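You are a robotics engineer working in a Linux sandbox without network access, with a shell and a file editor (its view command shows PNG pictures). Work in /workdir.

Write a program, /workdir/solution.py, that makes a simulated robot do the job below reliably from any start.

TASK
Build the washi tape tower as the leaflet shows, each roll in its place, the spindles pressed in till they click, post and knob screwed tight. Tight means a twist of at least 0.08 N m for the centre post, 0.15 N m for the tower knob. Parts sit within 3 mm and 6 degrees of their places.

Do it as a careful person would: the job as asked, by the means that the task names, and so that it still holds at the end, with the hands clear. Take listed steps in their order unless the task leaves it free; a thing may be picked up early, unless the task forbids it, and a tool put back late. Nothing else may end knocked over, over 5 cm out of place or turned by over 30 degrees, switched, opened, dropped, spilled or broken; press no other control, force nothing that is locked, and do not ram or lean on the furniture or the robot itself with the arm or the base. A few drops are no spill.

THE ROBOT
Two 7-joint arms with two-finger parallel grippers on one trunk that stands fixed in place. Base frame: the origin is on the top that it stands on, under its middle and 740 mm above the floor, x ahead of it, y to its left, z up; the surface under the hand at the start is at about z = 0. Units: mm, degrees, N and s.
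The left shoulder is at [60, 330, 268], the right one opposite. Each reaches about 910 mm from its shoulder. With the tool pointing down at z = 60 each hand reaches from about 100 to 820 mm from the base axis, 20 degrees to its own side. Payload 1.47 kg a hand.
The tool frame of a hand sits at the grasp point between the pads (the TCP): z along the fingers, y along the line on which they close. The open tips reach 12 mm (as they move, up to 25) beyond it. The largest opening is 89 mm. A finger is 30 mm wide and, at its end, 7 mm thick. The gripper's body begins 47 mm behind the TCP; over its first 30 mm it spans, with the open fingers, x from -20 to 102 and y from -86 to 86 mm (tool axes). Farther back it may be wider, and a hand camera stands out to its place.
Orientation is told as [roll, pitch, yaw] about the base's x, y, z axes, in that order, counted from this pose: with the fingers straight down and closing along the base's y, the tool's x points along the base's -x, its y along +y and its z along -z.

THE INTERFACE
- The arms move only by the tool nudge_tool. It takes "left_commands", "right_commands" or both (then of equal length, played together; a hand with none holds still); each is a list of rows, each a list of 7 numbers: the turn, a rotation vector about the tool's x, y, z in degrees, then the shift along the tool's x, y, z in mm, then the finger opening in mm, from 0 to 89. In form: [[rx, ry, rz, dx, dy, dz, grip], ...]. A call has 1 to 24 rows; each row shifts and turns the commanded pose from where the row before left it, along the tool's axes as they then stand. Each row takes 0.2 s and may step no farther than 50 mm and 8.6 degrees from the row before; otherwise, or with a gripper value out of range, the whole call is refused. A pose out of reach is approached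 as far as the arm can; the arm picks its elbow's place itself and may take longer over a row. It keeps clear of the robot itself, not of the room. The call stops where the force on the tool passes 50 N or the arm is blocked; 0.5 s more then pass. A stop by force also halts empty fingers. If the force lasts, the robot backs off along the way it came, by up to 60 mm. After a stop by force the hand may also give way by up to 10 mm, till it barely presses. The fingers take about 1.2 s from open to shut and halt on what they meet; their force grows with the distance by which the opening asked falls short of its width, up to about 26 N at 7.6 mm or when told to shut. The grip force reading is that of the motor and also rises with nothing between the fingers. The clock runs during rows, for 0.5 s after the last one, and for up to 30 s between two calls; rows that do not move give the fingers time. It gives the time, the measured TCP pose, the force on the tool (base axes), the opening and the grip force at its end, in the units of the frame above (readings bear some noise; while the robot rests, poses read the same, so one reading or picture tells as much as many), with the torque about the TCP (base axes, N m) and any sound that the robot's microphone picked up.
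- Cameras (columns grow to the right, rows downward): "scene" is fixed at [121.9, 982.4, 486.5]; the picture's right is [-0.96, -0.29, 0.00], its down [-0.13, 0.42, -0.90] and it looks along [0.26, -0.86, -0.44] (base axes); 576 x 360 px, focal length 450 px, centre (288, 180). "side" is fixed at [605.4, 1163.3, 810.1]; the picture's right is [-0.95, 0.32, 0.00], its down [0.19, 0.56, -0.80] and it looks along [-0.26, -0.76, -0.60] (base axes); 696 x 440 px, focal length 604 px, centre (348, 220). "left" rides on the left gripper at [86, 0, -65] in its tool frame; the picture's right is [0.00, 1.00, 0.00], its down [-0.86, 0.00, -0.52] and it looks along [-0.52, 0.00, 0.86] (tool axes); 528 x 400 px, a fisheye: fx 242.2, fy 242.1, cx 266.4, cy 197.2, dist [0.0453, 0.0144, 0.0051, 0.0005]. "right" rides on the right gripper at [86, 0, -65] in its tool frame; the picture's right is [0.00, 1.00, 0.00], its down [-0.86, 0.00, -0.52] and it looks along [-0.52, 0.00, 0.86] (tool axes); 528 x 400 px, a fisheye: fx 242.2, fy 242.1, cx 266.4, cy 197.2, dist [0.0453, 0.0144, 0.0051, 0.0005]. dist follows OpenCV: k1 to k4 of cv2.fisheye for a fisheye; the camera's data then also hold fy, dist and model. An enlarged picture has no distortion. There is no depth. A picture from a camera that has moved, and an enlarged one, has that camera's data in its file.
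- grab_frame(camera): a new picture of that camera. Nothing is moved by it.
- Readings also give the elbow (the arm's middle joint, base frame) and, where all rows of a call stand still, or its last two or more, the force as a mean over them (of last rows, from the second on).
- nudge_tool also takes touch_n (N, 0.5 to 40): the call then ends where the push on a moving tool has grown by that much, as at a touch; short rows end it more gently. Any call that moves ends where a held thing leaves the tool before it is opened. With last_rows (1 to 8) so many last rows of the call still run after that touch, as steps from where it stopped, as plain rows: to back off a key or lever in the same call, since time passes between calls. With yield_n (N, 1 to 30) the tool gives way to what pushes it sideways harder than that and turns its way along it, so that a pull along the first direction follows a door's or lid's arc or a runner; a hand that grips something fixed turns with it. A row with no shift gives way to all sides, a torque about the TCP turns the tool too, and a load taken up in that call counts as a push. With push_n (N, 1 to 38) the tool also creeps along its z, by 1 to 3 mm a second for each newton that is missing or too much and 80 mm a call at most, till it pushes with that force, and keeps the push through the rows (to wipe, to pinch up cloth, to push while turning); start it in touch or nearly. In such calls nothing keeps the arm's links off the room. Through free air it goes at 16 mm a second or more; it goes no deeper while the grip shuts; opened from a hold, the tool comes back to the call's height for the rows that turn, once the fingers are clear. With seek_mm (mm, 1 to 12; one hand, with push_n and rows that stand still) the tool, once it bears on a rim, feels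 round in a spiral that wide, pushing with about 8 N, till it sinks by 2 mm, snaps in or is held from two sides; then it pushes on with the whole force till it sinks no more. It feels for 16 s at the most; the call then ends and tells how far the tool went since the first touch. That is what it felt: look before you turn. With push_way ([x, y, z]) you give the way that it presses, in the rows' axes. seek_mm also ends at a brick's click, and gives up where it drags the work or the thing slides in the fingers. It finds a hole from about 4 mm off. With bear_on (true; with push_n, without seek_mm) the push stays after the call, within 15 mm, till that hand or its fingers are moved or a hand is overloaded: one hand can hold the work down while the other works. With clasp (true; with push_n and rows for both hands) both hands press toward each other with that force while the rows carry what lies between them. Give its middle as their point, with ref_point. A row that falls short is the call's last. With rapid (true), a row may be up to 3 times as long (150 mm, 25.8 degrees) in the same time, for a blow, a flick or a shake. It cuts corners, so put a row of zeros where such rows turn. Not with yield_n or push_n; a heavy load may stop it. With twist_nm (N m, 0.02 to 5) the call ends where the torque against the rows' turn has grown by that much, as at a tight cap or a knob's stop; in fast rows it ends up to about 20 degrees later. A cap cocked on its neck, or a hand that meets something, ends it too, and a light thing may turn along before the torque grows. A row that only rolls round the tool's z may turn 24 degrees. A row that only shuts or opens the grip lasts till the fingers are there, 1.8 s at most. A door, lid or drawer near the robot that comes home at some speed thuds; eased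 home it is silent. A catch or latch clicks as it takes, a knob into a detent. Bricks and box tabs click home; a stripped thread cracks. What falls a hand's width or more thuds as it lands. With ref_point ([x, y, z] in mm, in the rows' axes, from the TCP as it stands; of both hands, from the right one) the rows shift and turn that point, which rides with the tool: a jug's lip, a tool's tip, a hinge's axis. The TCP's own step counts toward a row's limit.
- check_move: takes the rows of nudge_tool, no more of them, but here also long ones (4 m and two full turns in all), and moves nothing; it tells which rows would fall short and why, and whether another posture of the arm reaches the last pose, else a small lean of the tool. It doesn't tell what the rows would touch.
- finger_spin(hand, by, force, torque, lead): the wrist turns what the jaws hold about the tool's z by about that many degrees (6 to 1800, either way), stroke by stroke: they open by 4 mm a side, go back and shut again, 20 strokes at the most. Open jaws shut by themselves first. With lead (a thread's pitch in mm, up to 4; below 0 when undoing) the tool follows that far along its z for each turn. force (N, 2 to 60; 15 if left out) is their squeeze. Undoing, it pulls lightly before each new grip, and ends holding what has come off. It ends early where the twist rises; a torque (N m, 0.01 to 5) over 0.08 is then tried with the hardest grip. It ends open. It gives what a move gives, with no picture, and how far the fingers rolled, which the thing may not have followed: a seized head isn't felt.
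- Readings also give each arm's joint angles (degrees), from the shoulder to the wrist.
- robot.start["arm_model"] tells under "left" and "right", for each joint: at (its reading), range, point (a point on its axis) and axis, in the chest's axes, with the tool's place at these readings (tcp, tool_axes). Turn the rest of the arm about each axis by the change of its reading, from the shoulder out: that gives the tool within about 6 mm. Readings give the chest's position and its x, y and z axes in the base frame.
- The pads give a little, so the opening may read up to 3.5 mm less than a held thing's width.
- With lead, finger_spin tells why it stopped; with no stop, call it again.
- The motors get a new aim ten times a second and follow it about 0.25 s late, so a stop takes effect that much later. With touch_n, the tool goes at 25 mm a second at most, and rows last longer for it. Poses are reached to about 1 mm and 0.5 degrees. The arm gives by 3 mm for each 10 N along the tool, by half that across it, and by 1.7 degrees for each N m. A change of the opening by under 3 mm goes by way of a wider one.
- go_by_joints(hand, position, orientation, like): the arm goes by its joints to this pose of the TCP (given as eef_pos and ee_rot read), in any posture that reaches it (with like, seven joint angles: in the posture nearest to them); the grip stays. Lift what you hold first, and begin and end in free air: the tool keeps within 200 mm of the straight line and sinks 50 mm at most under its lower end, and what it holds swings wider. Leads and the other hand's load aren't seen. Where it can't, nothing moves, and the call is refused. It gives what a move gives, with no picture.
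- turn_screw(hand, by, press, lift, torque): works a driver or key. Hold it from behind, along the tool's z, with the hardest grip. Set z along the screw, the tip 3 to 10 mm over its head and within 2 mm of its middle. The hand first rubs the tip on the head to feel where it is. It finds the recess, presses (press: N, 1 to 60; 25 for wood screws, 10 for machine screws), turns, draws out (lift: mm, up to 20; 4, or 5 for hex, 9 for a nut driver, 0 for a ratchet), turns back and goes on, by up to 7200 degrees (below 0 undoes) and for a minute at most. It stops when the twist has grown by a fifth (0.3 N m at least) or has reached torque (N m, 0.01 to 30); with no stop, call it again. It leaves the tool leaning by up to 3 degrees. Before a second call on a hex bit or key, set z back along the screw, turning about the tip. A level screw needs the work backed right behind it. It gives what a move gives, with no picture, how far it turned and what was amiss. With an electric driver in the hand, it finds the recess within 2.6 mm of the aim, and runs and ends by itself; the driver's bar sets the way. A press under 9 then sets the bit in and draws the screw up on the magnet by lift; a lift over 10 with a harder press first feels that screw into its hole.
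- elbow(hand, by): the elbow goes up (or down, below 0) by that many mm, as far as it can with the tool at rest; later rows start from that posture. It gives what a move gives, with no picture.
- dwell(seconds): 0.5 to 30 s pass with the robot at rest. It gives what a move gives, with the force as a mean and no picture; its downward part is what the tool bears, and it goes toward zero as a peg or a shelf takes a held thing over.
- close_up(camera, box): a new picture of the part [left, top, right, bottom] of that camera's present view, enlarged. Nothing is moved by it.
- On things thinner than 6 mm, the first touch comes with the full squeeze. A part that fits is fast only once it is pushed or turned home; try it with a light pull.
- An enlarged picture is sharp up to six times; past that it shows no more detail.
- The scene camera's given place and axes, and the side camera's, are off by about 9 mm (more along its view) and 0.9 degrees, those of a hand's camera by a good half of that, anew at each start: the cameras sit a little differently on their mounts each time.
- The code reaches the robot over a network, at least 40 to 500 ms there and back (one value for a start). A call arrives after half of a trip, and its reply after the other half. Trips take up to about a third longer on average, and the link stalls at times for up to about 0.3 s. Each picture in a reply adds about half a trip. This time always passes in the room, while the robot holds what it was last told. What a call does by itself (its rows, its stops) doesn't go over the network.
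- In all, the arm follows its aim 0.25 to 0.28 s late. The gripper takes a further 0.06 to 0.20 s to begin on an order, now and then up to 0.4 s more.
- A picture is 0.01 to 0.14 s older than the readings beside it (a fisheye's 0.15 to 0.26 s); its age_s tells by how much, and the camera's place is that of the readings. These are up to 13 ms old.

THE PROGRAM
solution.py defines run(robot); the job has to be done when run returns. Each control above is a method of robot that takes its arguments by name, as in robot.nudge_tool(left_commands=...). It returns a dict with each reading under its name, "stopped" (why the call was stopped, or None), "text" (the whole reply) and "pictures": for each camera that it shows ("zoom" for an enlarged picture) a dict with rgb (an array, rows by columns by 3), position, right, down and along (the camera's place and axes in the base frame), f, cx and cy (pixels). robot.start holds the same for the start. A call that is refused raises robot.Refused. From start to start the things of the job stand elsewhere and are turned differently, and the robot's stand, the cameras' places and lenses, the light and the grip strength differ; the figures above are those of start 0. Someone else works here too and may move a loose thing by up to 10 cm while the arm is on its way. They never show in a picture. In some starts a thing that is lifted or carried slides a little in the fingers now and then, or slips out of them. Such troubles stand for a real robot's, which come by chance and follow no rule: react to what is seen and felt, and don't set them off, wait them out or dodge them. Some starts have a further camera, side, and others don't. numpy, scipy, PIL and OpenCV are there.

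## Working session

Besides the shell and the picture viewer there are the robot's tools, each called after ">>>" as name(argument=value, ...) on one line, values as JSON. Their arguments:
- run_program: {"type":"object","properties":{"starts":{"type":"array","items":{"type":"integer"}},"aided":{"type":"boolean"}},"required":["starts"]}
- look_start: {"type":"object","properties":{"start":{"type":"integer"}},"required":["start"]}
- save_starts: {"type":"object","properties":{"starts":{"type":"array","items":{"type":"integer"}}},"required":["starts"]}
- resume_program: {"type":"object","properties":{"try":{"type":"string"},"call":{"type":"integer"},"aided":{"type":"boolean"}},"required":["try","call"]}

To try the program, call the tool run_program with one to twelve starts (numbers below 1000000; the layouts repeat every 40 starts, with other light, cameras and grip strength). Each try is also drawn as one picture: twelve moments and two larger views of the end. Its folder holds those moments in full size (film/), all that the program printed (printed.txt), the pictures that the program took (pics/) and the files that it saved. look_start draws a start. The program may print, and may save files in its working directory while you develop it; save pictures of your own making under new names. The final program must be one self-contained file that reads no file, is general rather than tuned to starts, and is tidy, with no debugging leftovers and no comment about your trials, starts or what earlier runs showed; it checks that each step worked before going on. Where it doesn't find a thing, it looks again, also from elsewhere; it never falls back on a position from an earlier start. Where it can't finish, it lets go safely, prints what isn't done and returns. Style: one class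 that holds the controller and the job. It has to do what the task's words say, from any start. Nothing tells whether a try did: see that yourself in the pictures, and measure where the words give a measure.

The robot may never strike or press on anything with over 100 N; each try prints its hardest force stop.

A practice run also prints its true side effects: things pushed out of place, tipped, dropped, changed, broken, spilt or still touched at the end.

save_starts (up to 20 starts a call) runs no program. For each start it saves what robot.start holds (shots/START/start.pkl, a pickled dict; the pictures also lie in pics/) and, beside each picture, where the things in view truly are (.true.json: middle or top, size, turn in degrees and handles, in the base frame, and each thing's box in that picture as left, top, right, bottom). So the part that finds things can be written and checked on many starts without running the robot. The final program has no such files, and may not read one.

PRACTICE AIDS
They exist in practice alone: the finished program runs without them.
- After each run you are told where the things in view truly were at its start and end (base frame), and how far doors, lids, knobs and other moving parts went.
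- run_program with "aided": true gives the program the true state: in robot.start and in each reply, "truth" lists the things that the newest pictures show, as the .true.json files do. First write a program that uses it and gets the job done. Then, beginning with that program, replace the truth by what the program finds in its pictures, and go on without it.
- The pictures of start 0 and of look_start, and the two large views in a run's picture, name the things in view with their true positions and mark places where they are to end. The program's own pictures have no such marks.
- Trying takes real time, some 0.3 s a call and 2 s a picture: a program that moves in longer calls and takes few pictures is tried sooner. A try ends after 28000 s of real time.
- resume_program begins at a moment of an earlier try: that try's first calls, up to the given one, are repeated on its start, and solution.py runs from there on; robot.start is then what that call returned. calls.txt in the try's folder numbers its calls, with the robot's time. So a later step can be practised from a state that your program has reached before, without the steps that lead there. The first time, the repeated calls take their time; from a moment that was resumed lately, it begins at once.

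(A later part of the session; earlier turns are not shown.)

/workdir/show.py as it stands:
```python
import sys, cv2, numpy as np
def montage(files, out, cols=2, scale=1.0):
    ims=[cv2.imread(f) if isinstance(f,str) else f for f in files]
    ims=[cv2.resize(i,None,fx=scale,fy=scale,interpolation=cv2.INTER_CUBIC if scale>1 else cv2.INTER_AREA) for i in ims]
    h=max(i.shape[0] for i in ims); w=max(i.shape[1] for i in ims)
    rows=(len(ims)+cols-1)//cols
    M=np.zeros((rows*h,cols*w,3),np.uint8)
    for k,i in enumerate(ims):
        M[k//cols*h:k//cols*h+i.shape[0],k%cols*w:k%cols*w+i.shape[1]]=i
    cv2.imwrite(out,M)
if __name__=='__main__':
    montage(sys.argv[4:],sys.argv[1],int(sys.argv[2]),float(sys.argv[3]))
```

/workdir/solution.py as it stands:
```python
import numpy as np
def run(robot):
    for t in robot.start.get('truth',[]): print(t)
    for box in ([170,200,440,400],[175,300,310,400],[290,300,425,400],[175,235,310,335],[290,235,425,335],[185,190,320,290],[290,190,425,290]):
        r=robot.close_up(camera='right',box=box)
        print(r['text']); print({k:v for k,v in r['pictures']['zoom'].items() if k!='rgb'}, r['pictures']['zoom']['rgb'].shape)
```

>>> run_program(starts=[0], aided=true)

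```text
start 0: the program ran to its end; ended at 6 s after 7 calls; force stops 0; side effects: none; picture: runs/003_start0/film.png
truly, at the start (base frame, mm): tape tower base middle [368.0, 117.0, 13.0], turned -85.0 degrees; three-armed plate middle [178.0, -109.0, 5.0], turned -83.0 degrees; maple washi roll middle [236.0, 106.0, 8.0], turned -20.0 degrees; striped washi roll middle [197.0, 172.0, 8.0], turned -91.0 degrees; daisy washi roll middle [376.0, 431.0, 8.0], turned 7.0 degrees; spotted washi roll middle [502.0, 482.0, 8.0], turned -114.0 degrees; fern washi roll middle [300.0, 246.0, 8.0], turned 179.0 degrees; striped washi roll middle [493.0, 197.0, 8.0], turned 85.0 degrees; starry washi roll middle [191.0, 263.0, 8.0], turned -119.0 degrees; spotted washi roll middle [180.0, 381.0, 8.0], turned 82.0 degrees; maple washi roll middle [100.0, 455.0, 15.0], turned -4.0 degrees; fern washi roll middle [302.0, 339.0, 8.0], turned 175.0 degrees; starry washi roll middle [379.0, 298.0, 8.0], turned -84.0 degrees; centre post middle [493.0, -18.0, 46.0], turned -97.0 degrees; tape spindle middle [328.0, -130.0, 41.0], turned 93.0 degrees; tape spindle middle [438.0, -246.0, 41.0], turned -15.0 degrees
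truly, at the end (base frame, mm): tape tower base middle [368.0, 117.0, 13.0], turned -85.0 degrees; three-armed plate middle [178.0, -109.0, 5.0], turned -83.0 degrees; maple washi roll middle [236.0, 106.0, 8.0], turned -20.0 degrees; striped washi roll middle [197.0, 172.0, 8.0], turned -91.0 degrees; daisy washi roll middle [376.0, 431.0, 8.0], turned 7.0 degrees; spotted washi roll middle [502.0, 482.0, 8.0], turned -114.0 degrees; fern washi roll middle [300.0, 246.0, 8.0], turned 179.0 degrees; striped washi roll middle [493.0, 197.0, 8.0], turned 85.0 degrees; starry washi roll middle [191.0, 263.0, 8.0], turned -119.0 degrees; spotted washi roll middle [180.0, 381.0, 8.0], turned 82.0 degrees; maple washi roll middle [100.0, 455.0, 15.0], turned -4.0 degrees; fern washi roll middle [302.0, 339.0, 8.0], turned 175.0 degrees; starry washi roll middle [379.0, 298.0, 8.0], turned -84.0 degrees; centre post middle [493.0, -18.0, 46.0], turned -97.0 degrees; tape spindle middle [328.0, -130.0, 41.0], turned 93.0 degrees; tape spindle middle [438.0, -246.0, 41.0], turned -15.0 degrees
[0.0, 15.0]}
{'name': 'centre post', 'centre': [493.0, -18.0, 46.0], 'size': [16.0, 16.0, 84.0], 'yaw': -97.0, 'tilt': 0, 'foot_top_z': [4.0, 88.0]}
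{'name': 'tape spindle', 'centre': [328.0, -130.0, 41.0], 'size': [26.0, 26.0, 83.0], 'yaw': 93.0, 'tilt': 0, 'foot_top_z': [0.0, 83.0]}
{'name': 'tape spindle', 'centre': [438.0, -246.0, 41.0], 'size': [26.0, 26.0, 83.0], 'yaw': -15.0, 'tilt': 0, 'foot_top_z': [0.0, 83.0]}
1.36 times; it has an f, cx and cy of its own
{'position': array([303.2,  44.6, 362.6]), 'right': array([-9.e-04,  1.e+00, -8.e-04]), 'down': array([0.856 , 0.0012, 0.517 ]), 'along': array([ 5.17e-01, -2.00e-04, -8.56e-01]), 'f': 328.7, 'cx': 172.4, 'cy': 54.2, 'age_s': 0.212} (528, 528, 3)
3.02 times; it has an f, cx and cy of its own
{'position': array([303.2,  44.5, 362.6]), 'right': array([-9.e-04,  1.e+00, -9.e-04]), 'down': array([0.8561, 0.0012, 0.5169]), 'along': array([ 5.169e-01, -3.000e-04, -8.561e-01]), 'f': 730.7, 'cx': 361.6, 'cy': -301.9, 'age_s': 0.219} (528, 528, 3)
2.56 times; it has an f, cx and cy of its own
{'position': array([303.2,  44.5, 362.6]), 'right': array([-9.e-04,  1.e+00, -9.e-04]), 'down': array([0.8561, 0.0012, 0.5169]), 'along': array([ 5.169e-01, -3.000e-04, -8.561e-01]), 'f': 619.2, 'cx': -64.1, 'cy': -253.6, 'age_s': 0.219} (528, 528, 3)
3.43 times; it has an f, cx and cy of its own
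{'position': array([303.2,  44.5, 362.6]), 'right': array([-9.e-04,  1.e+00, -9.e-04]), 'down': array([0.8561, 0.0012, 0.5169]), 'along': array([ 5.169e-01, -3.000e-04, -8.561e-01]), 'f': 830.4, 'cx': 361.4, 'cy': -74.5, 'age_s': 0.215} (528, 528, 3)
2.97 times; it has an f, cx and cy of its own
{'position': array([303.2,  44.5, 362.6]), 'right': array([-9.e-04,  1.e+00, -9.e-04]), 'down': array([0.8561, 0.0012, 0.5169]), 'along': array([ 5.169e-01, -3.000e-04, -8.561e-01]), 'f': 719.3, 'cx': -70.8, 'cy': -53.0, 'age_s': 0.209} (528, 528, 3)
3.65 times; it has an f, cx and cy of its own
{'position': array([303.2,  44.5, 362.6]), 'right': array([-9.e-04,  1.e+00, -9.e-04]), 'down': array([0.8561, 0.0012, 0.5169]), 'along': array([ 5.169e-01, -3.000e-04, -8.561e-01]), 'f': 883.3, 'cx': 320.7, 'cy': 94.3, 'age_s': 0.229} (528, 528, 3)
3.18 times; it has an f, cx and cy of its own
{'position': array([303.2,  44.5, 362.6]), 'right': array([-9.e-04,  1.e+00, -9.e-04]), 'down': array([0.8561, 0.0012, 0.5169]), 'along': array([ 5.169e-01, -3.000e-04, -8.561e-01]), 'f': 770.3, 'cx': -75.4, 'cy': 100.4, 'age_s': 0.215} (528, 528, 3)
```

```bash
cd /workdir; ls -R runs/003_start0; cat runs/003_start0/calls.txt; python3 - <<'E'
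import cv2,glob
from show import montage
fs=sorted(glob.glob('runs/003_start0/pics/*zoom*.png'))
print(fs)
montage([cv2.rotate(cv2.imread(f),cv2.ROTATE_180) for f in fs[1:]],'v/a.png',3,1.1)
E
```

```text
runs/003_start0:
calls.txt
film
film.png
pics
printed.txt
solution.py

runs/003_start0/film:
00_0s.png
01_0s.png
02_0s.png
03_6s.png
04_6s.png
05_6s.png
06_6s.png
07_6s.png
08_6s.png
09_6s.png
10_6s.png
11_6s.png

runs/003_start0/pics:
000_left.json
000_left.png
000_right.json
000_right.png
000_scene.json
000_scene.png
000_side.json
000_side.png
001_zoom.json
001_zoom.png
002_zoom.json
002_zoom.png
003_zoom.json
003_zoom.png
004_zoom.json
004_zoom.png
005_zoom.json
005_zoom.png
006_zoom.json
006_zoom.png
007_zoom.json
007_zoom.png
1 0.3 s close_up
2 1.2 s close_up
3 1.9 s close_up
4 2.7 s close_up
5 3.6 s close_up
6 4.3 s close_up
7 5.1 s close_up
['runs/003_start0/pics/001_zoom.png', 'runs/003_start0/pics/002_zoom.png', 'runs/003_start0/pics/003_zoom.png', 'runs/003_start0/pics/004_zoom.png', 'runs/003_start0/pics/005_zoom.png', 'runs/003_start0/pics/006_zoom.png', 'runs/003_start0/pics/007_zoom.png']
```

View /workdir/v/a.png

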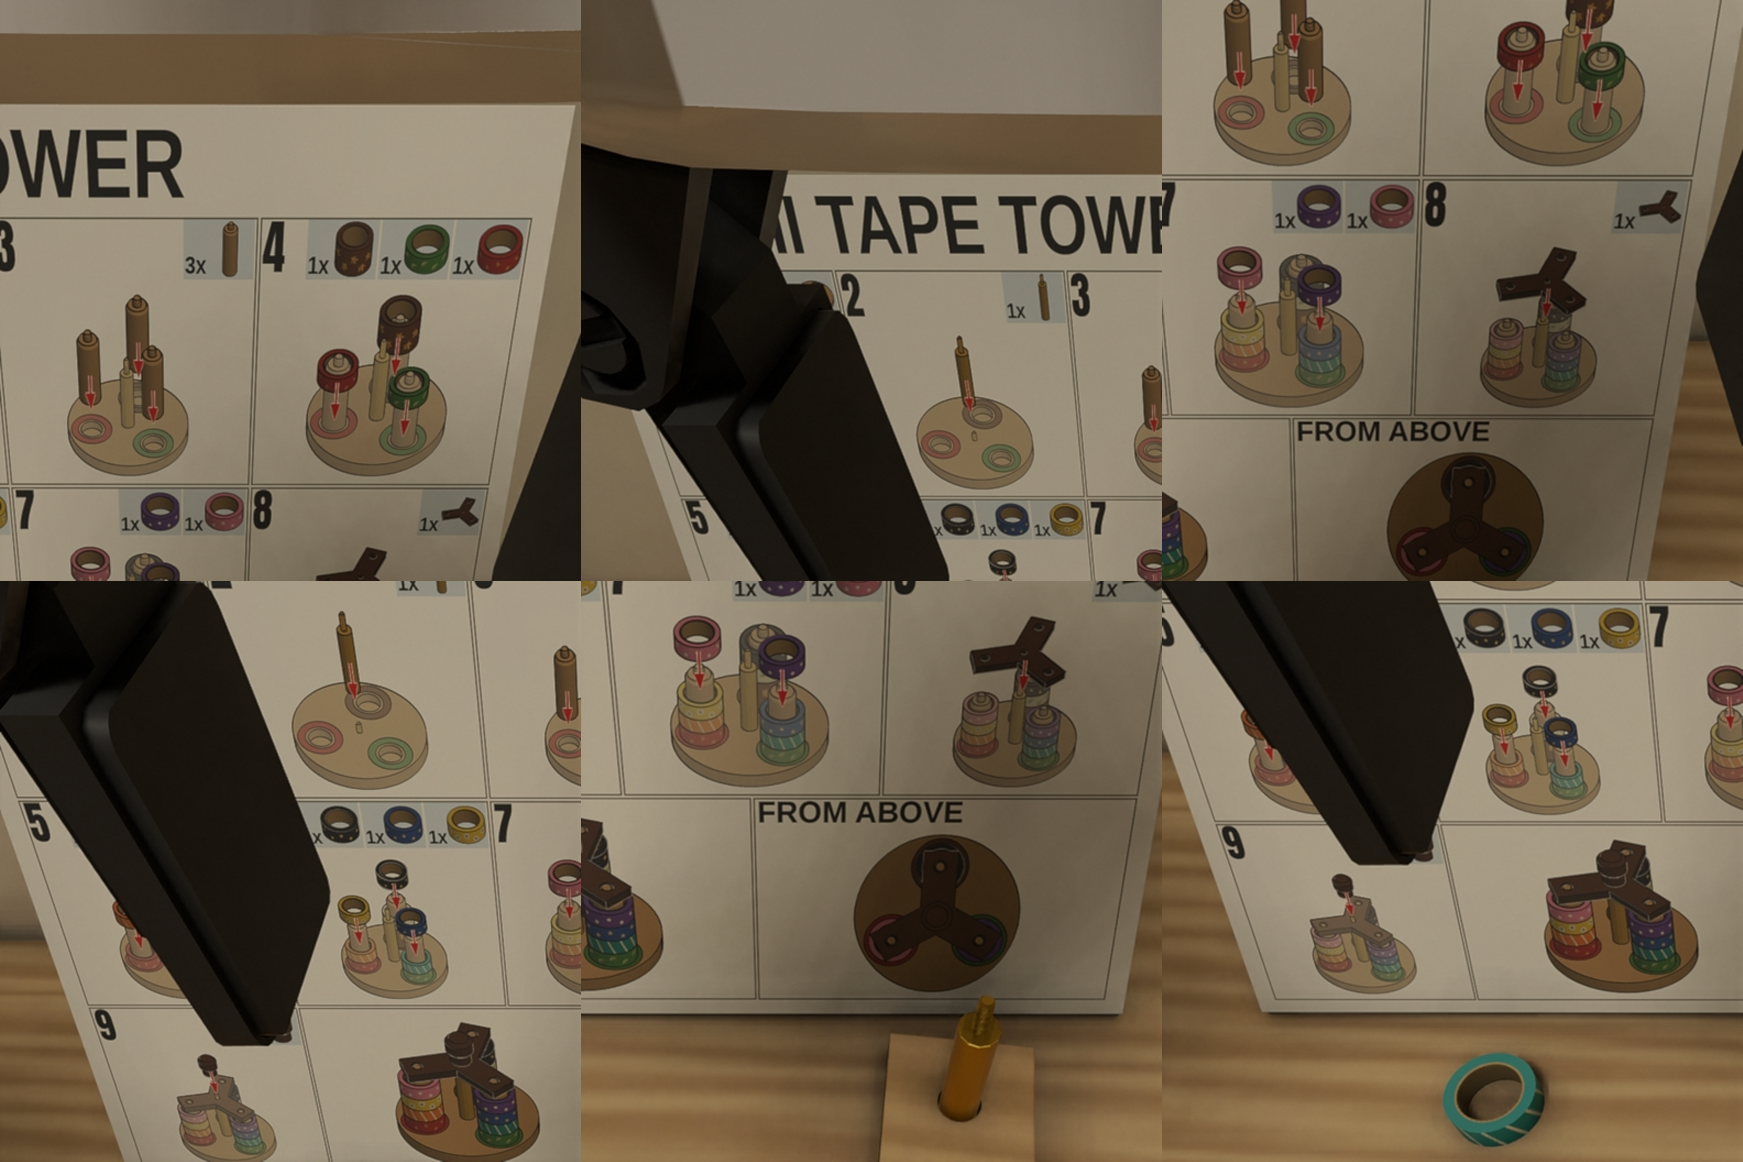

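View /workdir/runs/003_start0/film.png

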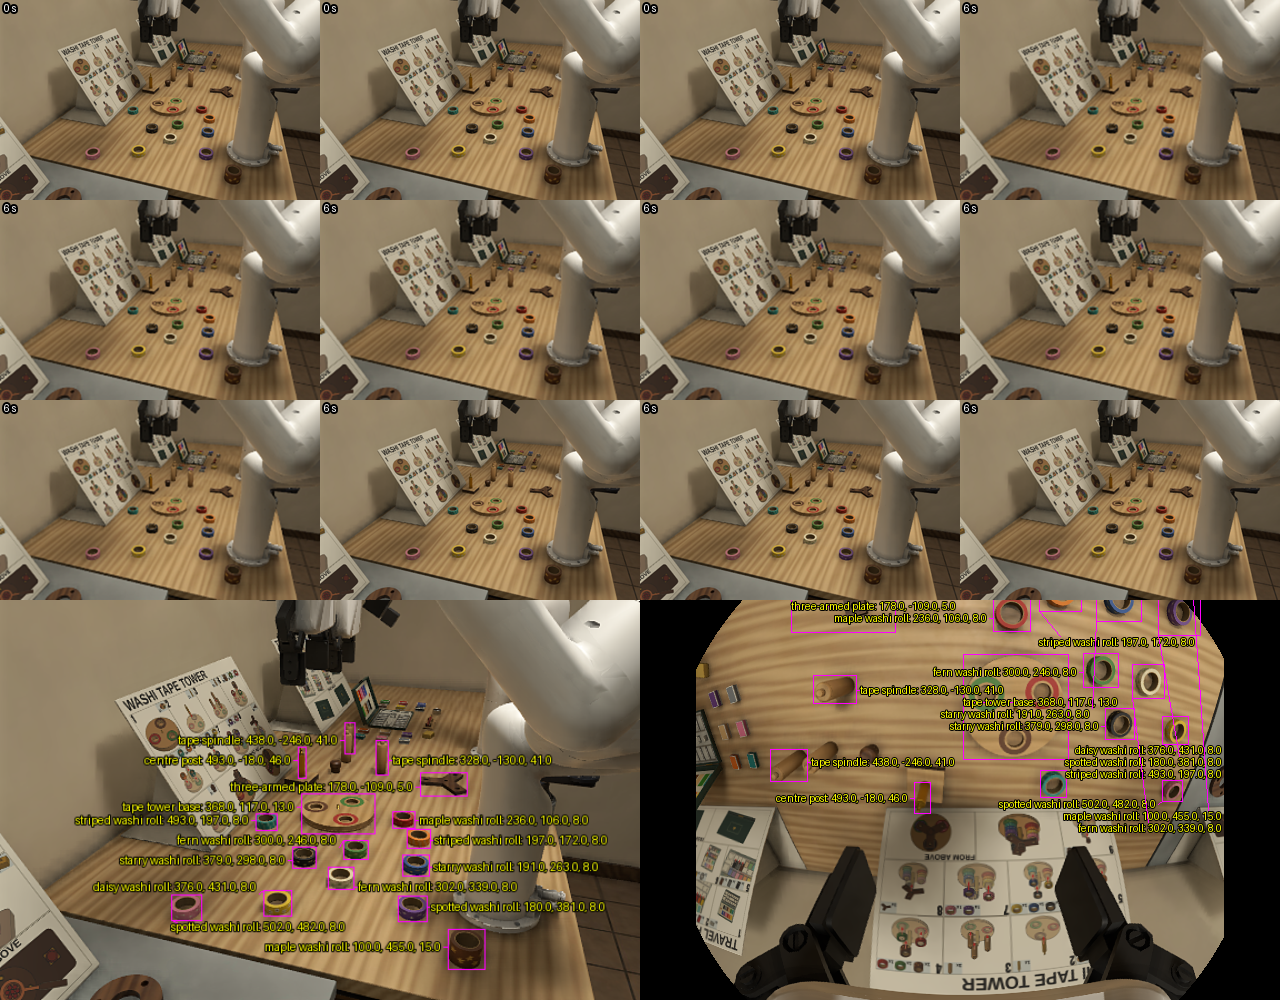

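```bash
cd /workdir; cat > lib0.py <<'E'
import numpy as np, cv2, time
from scipy.spatial.transform import Rotation as Rot
R0=np.diag([-1.,1.,-1.])
def rmat(rpy): return Rot.from_euler('xyz',rpy,degrees=True).as_matrix()@R0
def rpy_of(R): return Rot.from_matrix(R@R0.T).as_euler('xyz',degrees=True)
def project(pic,P):
    P=np.atleast_2d(P).astype(float)-np.array(pic['position'])
    x,y,z=P@np.array(pic['right']),P@np.array(pic['down']),P@np.array(pic['along'])
    if pic.get('model')=='fisheye':
        r=np.hypot(x,y)+1e-9; th=np.arctan2(r,z); k=pic['dist']
        d=th*(1+k[0]*th**2+k[1]*th**4+k[2]*th**6+k[3]*th**8)
        return np.stack([pic['cx']+pic['f']*d*x/r,pic['cy']+pic['fy']*d*y/r],1)
    return np.stack([pic['cx']+pic['f']*x/z,pic['cy']+pic['f']*y/z],1)
class B:
    def __init__(s,robot):
        s.r=robot; s.last=robot.start; s.grip={'left':89,'right':89}
    def note(s,r,tag=''):
        s.last=r
        print(tag,'|',r['text'] if getattr(s,'verbose',0) else [l for l in r['text'].split('\n') if not any(k in l for k in('joint','elbow','chest','ee_rot','eef_pos','_force','moment','gap'))],list(r.get('pictures',{})))
        return r
    def pose(s,h): return np.array(s.last[h+'_eef_pos'],float),rmat(s.last[h+'_ee_rot'])
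    def st(s,h):
        r=s.last; print('   ',h,r[h+'_eef_pos'],r[h+'_ee_rot'],'F',r[h+'_force'],'M',r[h+'_moment'],'gap',r[h+'_finger_gap'],r[h+'_grasp_force'],'J',r[h+'_joint angles'])
    def rows(s,h,p,R,step=40,grip=None,n=None):
        p0,Ra=s.pose(h)
        if grip is not None: s.grip[h]=grip
        rv=Rot.from_matrix(Ra.T@R).as_rotvec(degrees=True)
        if n is None: n=max(1,int(np.ceil(max(np.linalg.norm(p-p0)/step,np.linalg.norm(rv)/8.4))))
        out=[];Rc=Ra
        for i in range(n):
            out.append([*map(float,rv/n),*map(float,Rc.T@(p-p0)/n),s.grip[h]])
            Rc=Rc@Rot.from_rotvec(rv/n,degrees=True).as_matrix()
        return out
    def move(s,h,p,rpy,step=40,grip=None,n=None,tag='',**k):
        rows=s.rows(h,np.array(p,float),rmat(rpy),step,grip,n)
        for i in range(0,len(rows),24):
            s.note(s.r.nudge_tool(**{h+'_commands':rows[i:i+24]},**k),f'move {tag} {np.round(p,1)} {rpy}')
        s.st(h); return s.last
    def zoom(s,h,P,half):
        pic=s.last['pictures'][h] if h in s.last.get('pictures',{}) else s.r.grab_frame(camera=h)['pictures'][h]
        u,v=project(pic,P)[0]
        return s.r.close_up(camera=h,box=[int(max(0,u-half)),int(max(0,v-half)),int(min(527,u+half)),int(min(399,v+half))])
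E
cp lib0.py solution.py; cat >> solution.py <<'E'
def run(robot):
    b=B(robot); b.verbose=1
    b.move('right',[368,117,200],[0,0,0]); b.verbose=0
    b.zoom('right',[368,117,15],90)
    b.move('right',[368,117,90],[0,0,0])
    b.zoom('right',[368,117,15],130)
    b.move('right',[400,0,150],[0,0,0])
    b.zoom('right',[493,-18,40],50)
    b.zoom('right',[410,-85,10],40)
    b.move('right',[240,-130,130],[0,0,0])
    b.zoom('right',[328,-130,40],70)
    b.move('right',[260,-109,130],[0,0,0])
    b.zoom('right',[178,-109,9],90)
    b.move('right',[400,90,220],[0,-25,0],grip=0)
    b.move('right',[440,90,260],[0,-25,0],grip=89)
    for box in ([170,100,360,290],[60,100,250,290],[280,100,470,290]):
        robot.close_up(camera='right',box=box)
    for g in (70,50,42,26,16,0):
        b.move('right',[440,90,260],[0,-25,0],grip=g)
E
```

```text
(no output)
```

>>> run_program(starts=[0])

```text
start 0: the program ran to its end; ended at 35 s after 28 calls; force stops 0; side effects: none; picture: runs/004_start0/film.png
truly, at the start (base frame, mm): tape tower base middle [368.0, 117.0, 13.0], turned -85.0 degrees; three-armed plate middle [178.0, -109.0, 5.0], turned -83.0 degrees; maple washi roll middle [236.0, 106.0, 8.0], turned -20.0 degrees; striped washi roll middle [197.0, 172.0, 8.0], turned -91.0 degrees; daisy washi roll middle [376.0, 431.0, 8.0], turned 7.0 degrees; spotted washi roll middle [502.0, 482.0, 8.0], turned -114.0 degrees; fern washi roll middle [300.0, 246.0, 8.0], turned 179.0 degrees; striped washi roll middle [493.0, 197.0, 8.0], turned 85.0 degrees; starry washi roll middle [191.0, 263.0, 8.0], turned -119.0 degrees; spotted washi roll middle [180.0, 381.0, 8.0], turned 82.0 degrees; maple washi roll middle [100.0, 455.0,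 15.0], turned -4.0 degrees; fern washi roll middle [302.0, 339.0, 8.0], turned 175.0 degrees; starry washi roll middle [379.0, 298.0, 8.0], turned -84.0 degrees; centre post middle [493.0, -18.0, 46.0], turned -97.0 degrees; tape spindle middle [328.0, -130.0, 41.0], turned 93.0 degrees; tape spindle middle [438.0, -246.0, 41.0], turned -15.0 degrees
truly, at the end (base frame, mm): tape tower base middle [368.0, 117.0, 13.0], turned -85.0 degrees; three-armed plate middle [178.0, -109.0, 5.0], turned -83.0 degrees; maple washi roll middle [236.0, 106.0, 8.0], turned -20.0 degrees; striped washi roll middle [197.0, 172.0, 8.0], turned -91.0 degrees; daisy washi roll middle [376.0, 431.0, 8.0], turned 7.0 degrees; spotted washi roll middle [502.0, 482.0, 8.0], turned -114.0 degrees; fern washi roll middle [300.0, 246.0, 8.0], turned 179.0 degrees; striped washi roll middle [493.0, 197.0, 8.0], turned 85.0 degrees; starry washi roll middle [191.0, 263.0, 8.0], turned -119.0 degrees; spotted washi roll middle [180.0, 381.0, 8.0], turned 82.0 degrees; maple washi roll middle [100.0, 455.0, 15.0], turned -4.0 degrees; fern washi roll middle [302.0, 339.0, 8.0], turned 175.0 degrees; starry washi roll middle [379.0, 298.0, 8.0], turned -84.0 degrees; centre post middle [493.0, -18.0, 46.0], turned -97.0 degrees; tape spindle middle [328.0, -130.0, 41.0], turned 93.0 degrees; tape spindle middle [438.0, -246.0, 41.0], turned -15.0 degrees
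] gap 88.8 0.0 J [48.9, 15.4, 7.3, 102.2, -2.2, 62.5, -123.1]
move  [368 117  90] [0, 0, 0] | ['time: 4.9'] []
    right [367.6, 116.6, 90.6] [0.1, 0.0, 0.0] F [-0.5, 1.0, 0.7] M [-0.01, 0.0, -0.03] gap 88.8 0.1 J [48.3, 23.5, 7.8, 110.1, -4.2, 46.6, -121.7]
move  [400   0 150] [0, 0, 0] | ['time: 8.5'] []
    right [400.0, -0.1, 149.0] [0.1, 0.0, 0.0] F [0.0, -0.5, -0.7] M [0.0, 0.0, -0.01] gap 88.8 0.1 J [38.3, 6.2, 5.9, 123.3, -0.8, 50.4, -135.3]
move  [ 240 -130  130] [0, 0, 0] | ['time: 13.8'] []
    right [239.6, -130.7, 129.4] [0.1, -0.2, 0.0] F [0.2, -0.3, 0.2] M [-0.04, 0.01, 0.03] gap 88.8 0.0 J [44.3, -33.7, 4.1, 164.4, 2.9, 49.1, -134.3]
move  [ 260 -109  130] [0, 0, 0] | ['time: 16.5'] []
    right [260.6, -107.8, 131.8] [-0.1, 0.1, 0.0] F [0.4, 0.3, 0.7] M [0.0, 0.01, 0.0] gap 88.8 0.0 J [43.9, -25.8, 4.2, 158.6, 2.5, 47.3, -134.1]
move  [400  90 220] [0, -25, 0] | ['time: 20.5'] []
    right [400.2, 89.8, 218.2] [-0.1, -24.8, -0.1] F [-0.3, 0.6, -0.8] M [-0.01, -0.03, -0.02] gap 0.0 21.1 J [41.0, 5.8, 17.2, 117.0, -31.1, 48.1, -102.8]
move  [440  90 260] [0, -25, 0] | ['time: 22.1'] []
    right [440.1, 89.2, 259.7] [0.1, -25.2, 0.0] F [-0.8, -0.2, -0.1] M [-0.03, -0.01, -0.01] gap 57.6 0.1 J [39.0, 7.1, 16.2, 109.1, -28.7, 52.3, -109.8]
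move  [440  90 260] [0, -25, 0] | ['time: 26.2'] []
    right [439.6, 90.3, 259.5] [0.0, -25.1, 0.0] F [-0.1, 0.5, 0.5] M [0.0, -0.01, -0.01] gap 70.3 0.0 J [39.0, 7.3, 16.2, 108.9, -28.6, 52.5, -109.7]
move  [440  90 260] [0, -25, 0] | ['time: 27.5'] []
    right [439.7, 90.2, 261.0] [-0.1, -24.6, 0.0] F [-0.7, -0.7, -0.5] M [-0.01, -0.02, -0.01] gap 50.2 0.0 J [38.9, 7.5, 16.3, 108.4, -28.0, 53.1, -110.4]
move  [440  90 260] [0, -25, 0] | ['time: 29.4'] []
    right [439.8, 90.0, 259.0] [0.0, -25.1, 0.0] F [-1.0, 0.1, -0.7] M [-0.01, 0.01, -0.01] gap 41.9 0.0 J [39.0, 7.3, 16.2, 109.0, -28.6, 52.5, -109.7]
move  [440  90 260] [0, -25, 0] | ['time: 31.0'] []
    right [439.9, 89.9, 260.1] [0.0, -25.1, 0.0] F [0.6, 0.6, -0.1] M [-0.02, -0.01, 0.01] gap 26.3 0.1 J [39.0, 7.3, 16.3, 108.9, -28.6, 52.6, -109.8]
move  [440  90 260] [0, -25, 0] | ['time: 32.8'] []
    right [439.9, 89.9, 260.0] [0.0, -25.1, 0.0] F [-1.0, 0.0, 0.9] M [0.02, -0.02, 0.01] gap 16.2 0.0 J [39.0, 7.3, 16.3, 108.9, -28.6, 52.6, -109.8]
move  [440  90 260] [0, -25, 0] | ['time: 34.5'] []
    right [439.8, 89.9, 261.0] [0.0, -25.1, 0.0] F [-0.2, 0.9, 0.2] M [-0.02, 0.05, -0.01] gap 0.0 21.3 J [39.0, 7.2, 16.3, 108.8, -28.5, 52.7, -109.9]
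```

```bash
cd /workdir; d=$(ls -d runs/* | tail -1); cat $d/printed.txt; ls $d/pics/*.png
```

```text
move  [368 117 200] [0, 0, 0] | time: 1.7
left_eef_pos: [349.6, 365.4, 347.1]
left_ee_rot: [0.0, 0.0, 0.1]
left_force: [0.2, -0.6, 0.5]
left_moment: [0.01, 0.04, 0.0]
left_finger_gap: 88.8
left_grasp_force: 0.1
left_joint angles: [72.3, -62.8, -40.6, 125.5, -37.1, 106.5, -141.1]
left_elbow: [19.8, 571.0, 435.3]
right_eef_pos: [368.4, 117.4, 200.0]
right_ee_rot: [-0.1, 0.0, 0.1]
right_force: [-0.3, -0.1, 0.7]
right_moment: [-0.03, -0.01, 0.0]
right_finger_gap: 88.8
right_grasp_force: 0.0
right_joint angles: [48.9, 15.4, 7.3, 102.2, -2.2, 62.5, -123.1]
right_elbow: [139.6, -228.1, 537.4]
right joints allow a turn about the tool's z of: [310.0, -50.0]
chest position: [0.2, -0.0, 268.0]
chest axes: [[1.0, 0.0, 0.0], [0.0, 1.0, 0.0], [0.0, 0.0, 1.0]] []
    right [368.4, 117.4, 200.0] [-0.1, 0.0, 0.1] F [-0.3, -0.1, 0.7] M [-0.03, -0.01, 0.0] gap 88.8 0.0 J [48.9, 15.4, 7.3, 102.2, -2.2, 62.5, -123.1]
move  [368 117  90] [0, 0, 0] | ['time: 4.9'] []
    right [367.6, 116.6, 90.6] [0.1, 0.0, 0.0] F [-0.5, 1.0, 0.7] M [-0.01, 0.0, -0.03] gap 88.8 0.1 J [48.3, 23.5, 7.8, 110.1, -4.2, 46.6, -121.7]
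move  [400   0 150] [0, 0, 0] | ['time: 8.5'] []
    right [400.0, -0.1, 149.0] [0.1, 0.0, 0.0] F [0.0, -0.5, -0.7] M [0.0, 0.0, -0.01] gap 88.8 0.1 J [38.3, 6.2, 5.9, 123.3, -0.8, 50.4, -135.3]
move  [ 240 -130  130] [0, 0, 0] | ['time: 13.8'] []
    right [239.6, -130.7, 129.4] [0.1, -0.2, 0.0] F [0.2, -0.3, 0.2] M [-0.04, 0.01, 0.03] gap 88.8 0.0 J [44.3, -33.7, 4.1, 164.4, 2.9, 49.1, -134.3]
move  [ 260 -109  130] [0, 0, 0] | ['time: 16.5'] []
    right [260.6, -107.8, 131.8] [-0.1, 0.1, 0.0] F [0.4, 0.3, 0.7] M [0.0, 0.01, 0.0] gap 88.8 0.0 J [43.9, -25.8, 4.2, 158.6, 2.5, 47.3, -134.1]
move  [400  90 220] [0, -25, 0] | ['time: 20.5'] []
    right [400.2, 89.8, 218.2] [-0.1, -24.8, -0.1] F [-0.3, 0.6, -0.8] M [-0.01, -0.03, -0.02] gap 0.0 21.1 J [41.0, 5.8, 17.2, 117.0, -31.1, 48.1, -102.8]
move  [440  90 260] [0, -25, 0] | ['time: 22.1'] []
    right [440.1, 89.2, 259.7] [0.1, -25.2, 0.0] F [-0.8, -0.2, -0.1] M [-0.03, -0.01, -0.01] gap 57.6 0.1 J [39.0, 7.1, 16.2, 109.1, -28.7, 52.3, -109.8]
move  [440  90 260] [0, -25, 0] | ['time: 26.2'] []
    right [439.6, 90.3, 259.5] [0.0, -25.1, 0.0] F [-0.1, 0.5, 0.5] M [0.0, -0.01, -0.01] gap 70.3 0.0 J [39.0, 7.3, 16.2, 108.9, -28.6, 52.5, -109.7]
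move  [440  90 260] [0, -25, 0] | ['time: 27.5'] []
    right [439.7, 90.2, 261.0] [-0.1, -24.6, 0.0] F [-0.7, -0.7, -0.5] M [-0.01, -0.02, -0.01] gap 50.2 0.0 J [38.9, 7.5, 16.3, 108.4, -28.0, 53.1, -110.4]
move  [440  90 260] [0, -25, 0] | ['time: 29.4'] []
    right [439.8, 90.0, 259.0] [0.0, -25.1, 0.0] F [-1.0, 0.1, -0.7] M [-0.01, 0.01, -0.01] gap 41.9 0.0 J [39.0, 7.3, 16.2, 109.0, -28.6, 52.5, -109.7]
move  [440  90 260] [0, -25, 0] | ['time: 31.0'] []
    right [439.9, 89.9, 260.1] [0.0, -25.1, 0.0] F [0.6, 0.6, -0.1] M [-0.02, -0.01, 0.01] gap 26.3 0.1 J [39.0, 7.3, 16.3, 108.9, -28.6, 52.6, -109.8]
move  [440  90 260] [0, -25, 0] | ['time: 32.8'] []
    right [439.9, 89.9, 260.0] [0.0, -25.1, 0.0] F [-1.0, 0.0, 0.9] M [0.02, -0.02, 0.01] gap 16.2 0.0 J [39.0, 7.3, 16.3, 108.9, -28.6, 52.6, -109.8]
move  [440  90 260] [0, -25, 0] | ['time: 34.5'] []
    right [439.8, 89.9, 261.0] [0.0, -25.1, 0.0] F [-0.2, 0.9, 0.2] M [-0.02, 0.05, -0.01] gap 0.0 21.3 J [39.0, 7.2, 16.3, 108.8, -28.5, 52.7, -109.9]
runs/004_start0/pics/000_left.png
runs/004_start0/pics/000_right.png
runs/004_start0/pics/000_scene.png
runs/004_start0/pics/000_side.png
runs/004_start0/pics/002_right.png
runs/004_start0/pics/003_zoom.png
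runs/004_start0/pics/005_right.png
runs/004_start0/pics/007_zoom.png
runs/004_start0/pics/009_right.png
runs/004_start0/pics/010_zoom.png
runs/004_start0/pics/011_right.png
runs/004_start0/pics/012_zoom.png
runs/004_start0/pics/015_right.png
runs/004_start0/pics/016_zoom.png
runs/004_start0/pics/018_right.png
runs/004_start0/pics/020_zoom.png
runs/004_start0/pics/023_zoom.png
runs/004_start0/pics/025_zoom.png
runs/004_start0/pics/026_zoom.png
```

```bash
cd /workdir; d=runs/004_start0/pics; python3 show.py v/a.png 3 1.1 $d/{003,007,010,012,016,020}_zoom.png; python3 show.py v/b.png 3 1 $d/{002,005,009,011,015,018}_right.png; python3 - <<'E'
import cv2,glob
from show import montage
montage([cv2.rotate(cv2.imread(f'runs/004_start0/pics/{n}_zoom.png'),cv2.ROTATE_180) for n in ('026','023','025')],'v/c.png',3,1.2)
E
```

```text
(no output)
```

View /workdir/v/a.png

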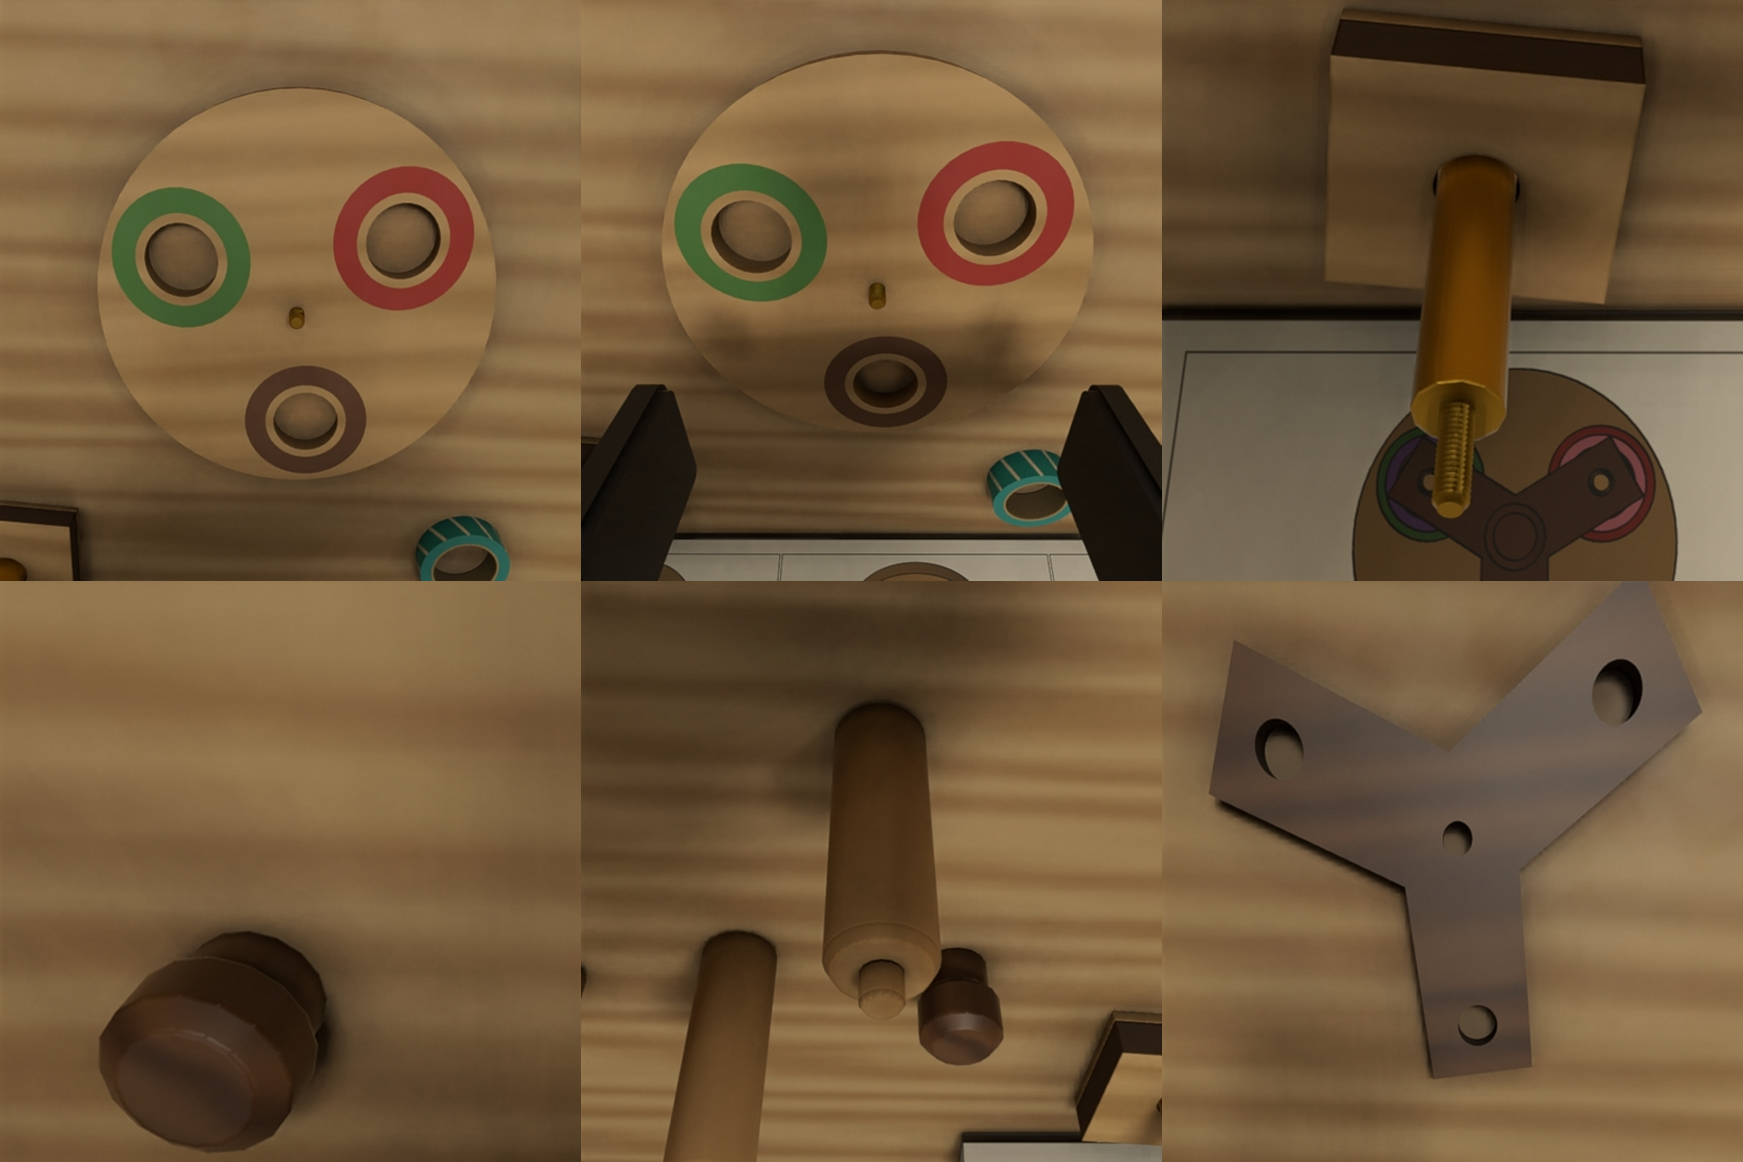

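View /workdir/v/b.png

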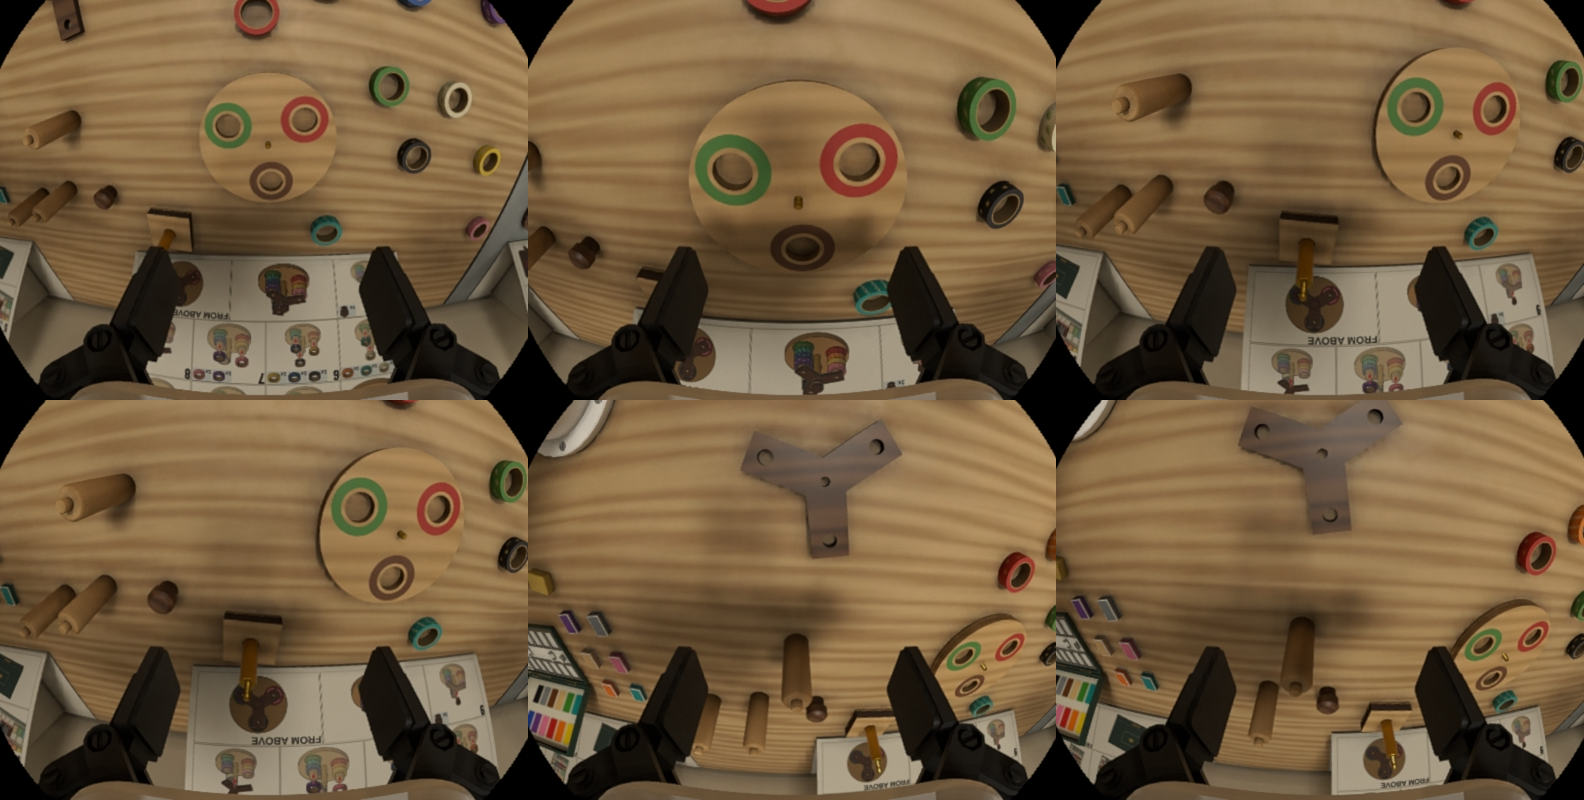

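View /workdir/v/c.png

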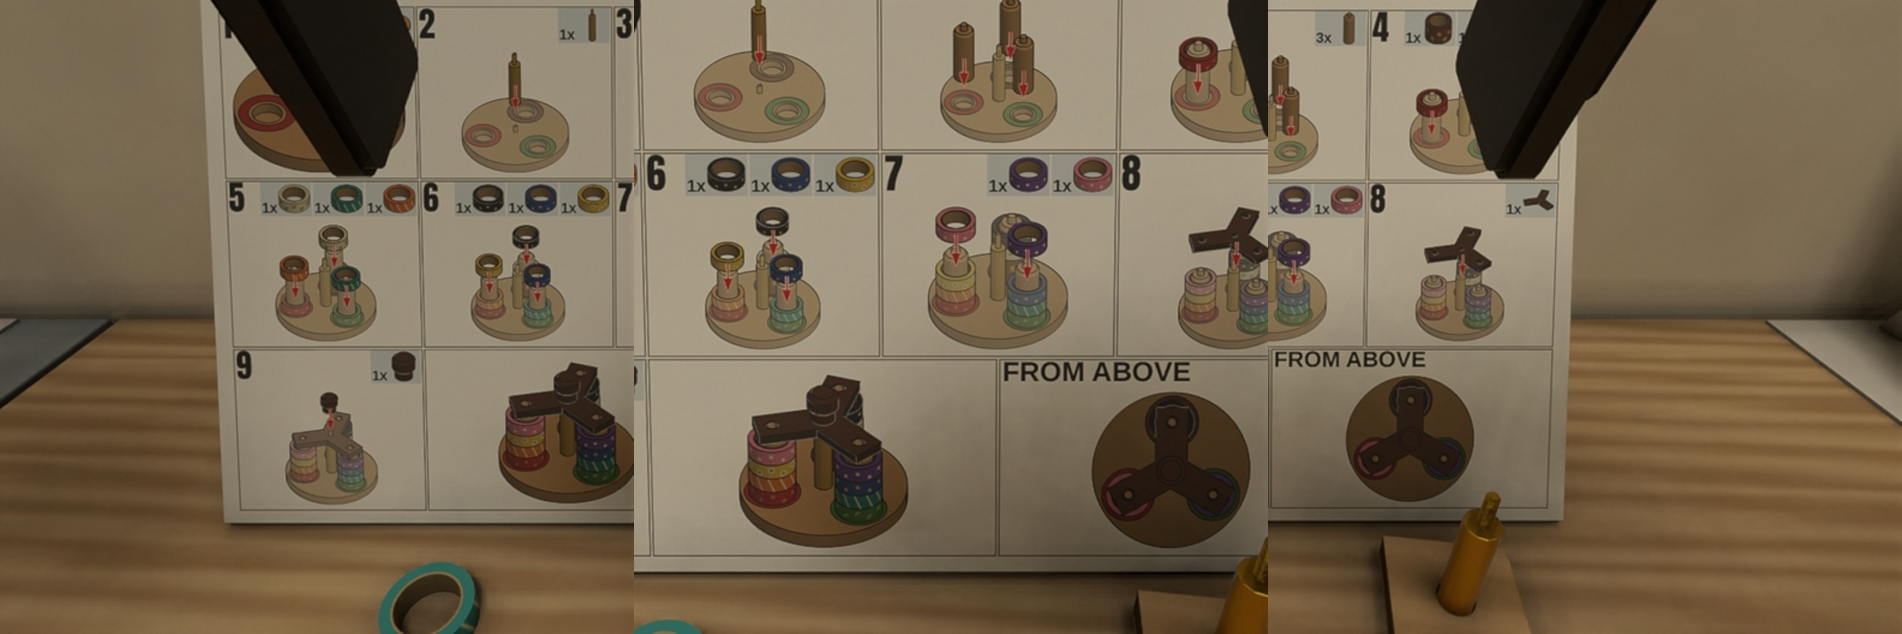

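```bash
cd /workdir; python3 show.py v/a.png 3 0.85 shots/{1,4,6,14,18,19}/pics/000_side.png; python3 - <<'E'
import pickle,numpy as np
for s in (0,1,2,4,9,14,18):
    d=pickle.load(open(f'/workdir/shots/{s}/start.pkl','rb'))
    print(s,d['arm_model']['left']['point'][0],d['arm_model']['right']['point'][0],d['left_joint angles'],d['right_joint angles'],[ (k,round(p['f'],1),p['cx'],p['cy'],p.get('dist')) for k,p in d['pictures'].items() if k in('left','right')])
E
```

```text
0 [60.0, 330.0, 0.0] [60.0, -330.0, 0.0] [72.4, -62.8, -40.6, 125.5, -37.1, 106.5, -141.2] [45.1, 3.7, 3.7, 101.1, -0.2, 75.2, -131.2] [('right', 242.2, 266.4, 197.2, array([0.0453, 0.0144, 0.0051, 0.0005])), ('left', 242.2, 266.4, 197.2, array([0.0453, 0.0144, 0.0051, 0.0005]))]
1 [60.0, 330.0, 0.0] [60.0, -330.0, 0.0] [-87.4, -14.2, -1.3, 127.4, -0.4, 66.7, 91.5] [39.7, 15.2, 4.3, 95.2, -1.2, 69.6, -135.7] [('right', 242.2, 266.4, 197.2, array([0.0453, 0.0144, 0.0051, 0.0005])), ('left', 242.2, 266.4, 197.2, array([0.0453, 0.0144, 0.0051, 0.0005]))]
2 [60.0, 330.0, 0.0] [60.0, -330.0, 0.0] [-86.7, -15.3, -1.8, 119.3, -0.5, 76.0, 91.6] [44.4, 3.3, 4.2, 96.0, -0.2, 80.6, -131.5] [('right', 242.2, 266.4, 197.2, array([0.0453, 0.0144, 0.0051, 0.0005])), ('left', 242.2, 266.4, 197.2, array([0.0453, 0.0144, 0.0051, 0.0005]))]
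4 [60.0, 330.0, 0.0] [60.0, -330.0, 0.0] [-59.5, -19.0, 33.1, 120.6, 10.6, 75.8, 149.5] [25.9, 7.3, 13.8, 93.0, -1.8, 79.9, -140.2] [('right', 242.2, 266.4, 197.2, array([0.0453, 0.0144, 0.0051, 0.0005])), ('left', 242.2, 266.4, 197.2, array([0.0453, 0.0144, 0.0051, 0.0005]))]
9 [60.0, 330.0, 0.0] [60.0, -330.0, 0.0] [-86.4, -15.1, -2.1, 112.9, -0.5, 82.2, 91.7] [36.9, 14.3, 6.9, 95.0, -1.8, 70.8, -135.8] [('right', 242.2, 266.4, 197.2, array([0.0453, 0.0144, 0.0051, 0.0005])), ('left', 242.2, 266.4, 197.2, array([0.0453, 0.0144, 0.0051, 0.0005]))]
14 [60.0, 330.0, 0.0] [60.0, -330.0, 0.0] [83.5, -61.5, -49.4, 129.7, -42.3, 97.7, -132.6] [105.2, -43.4, -86.5, 110.6, -44.6, 77.5, -147.9] [('right', 242.2, 266.4, 197.2, array([0.0453, 0.0144, 0.0051, 0.0005])), ('left', 242.2, 266.4, 197.2, array([0.0453, 0.0144, 0.0051, 0.0005]))]
18 [60.0, 330.0, 0.0] [60.0, -330.0, 0.0] [-55.0, -22.1, 20.9, 118.2, 7.8, 82.7, 143.4] [22.6, 21.4, 18.2, 84.7, -6.8, 74.9, -138.5] [('right', 242.2, 266.4, 197.2, array([0.0453, 0.0144, 0.0051, 0.0005])), ('left', 242.2, 266.4, 197.2, array([0.0453, 0.0144, 0.0051, 0.0005]))]
```

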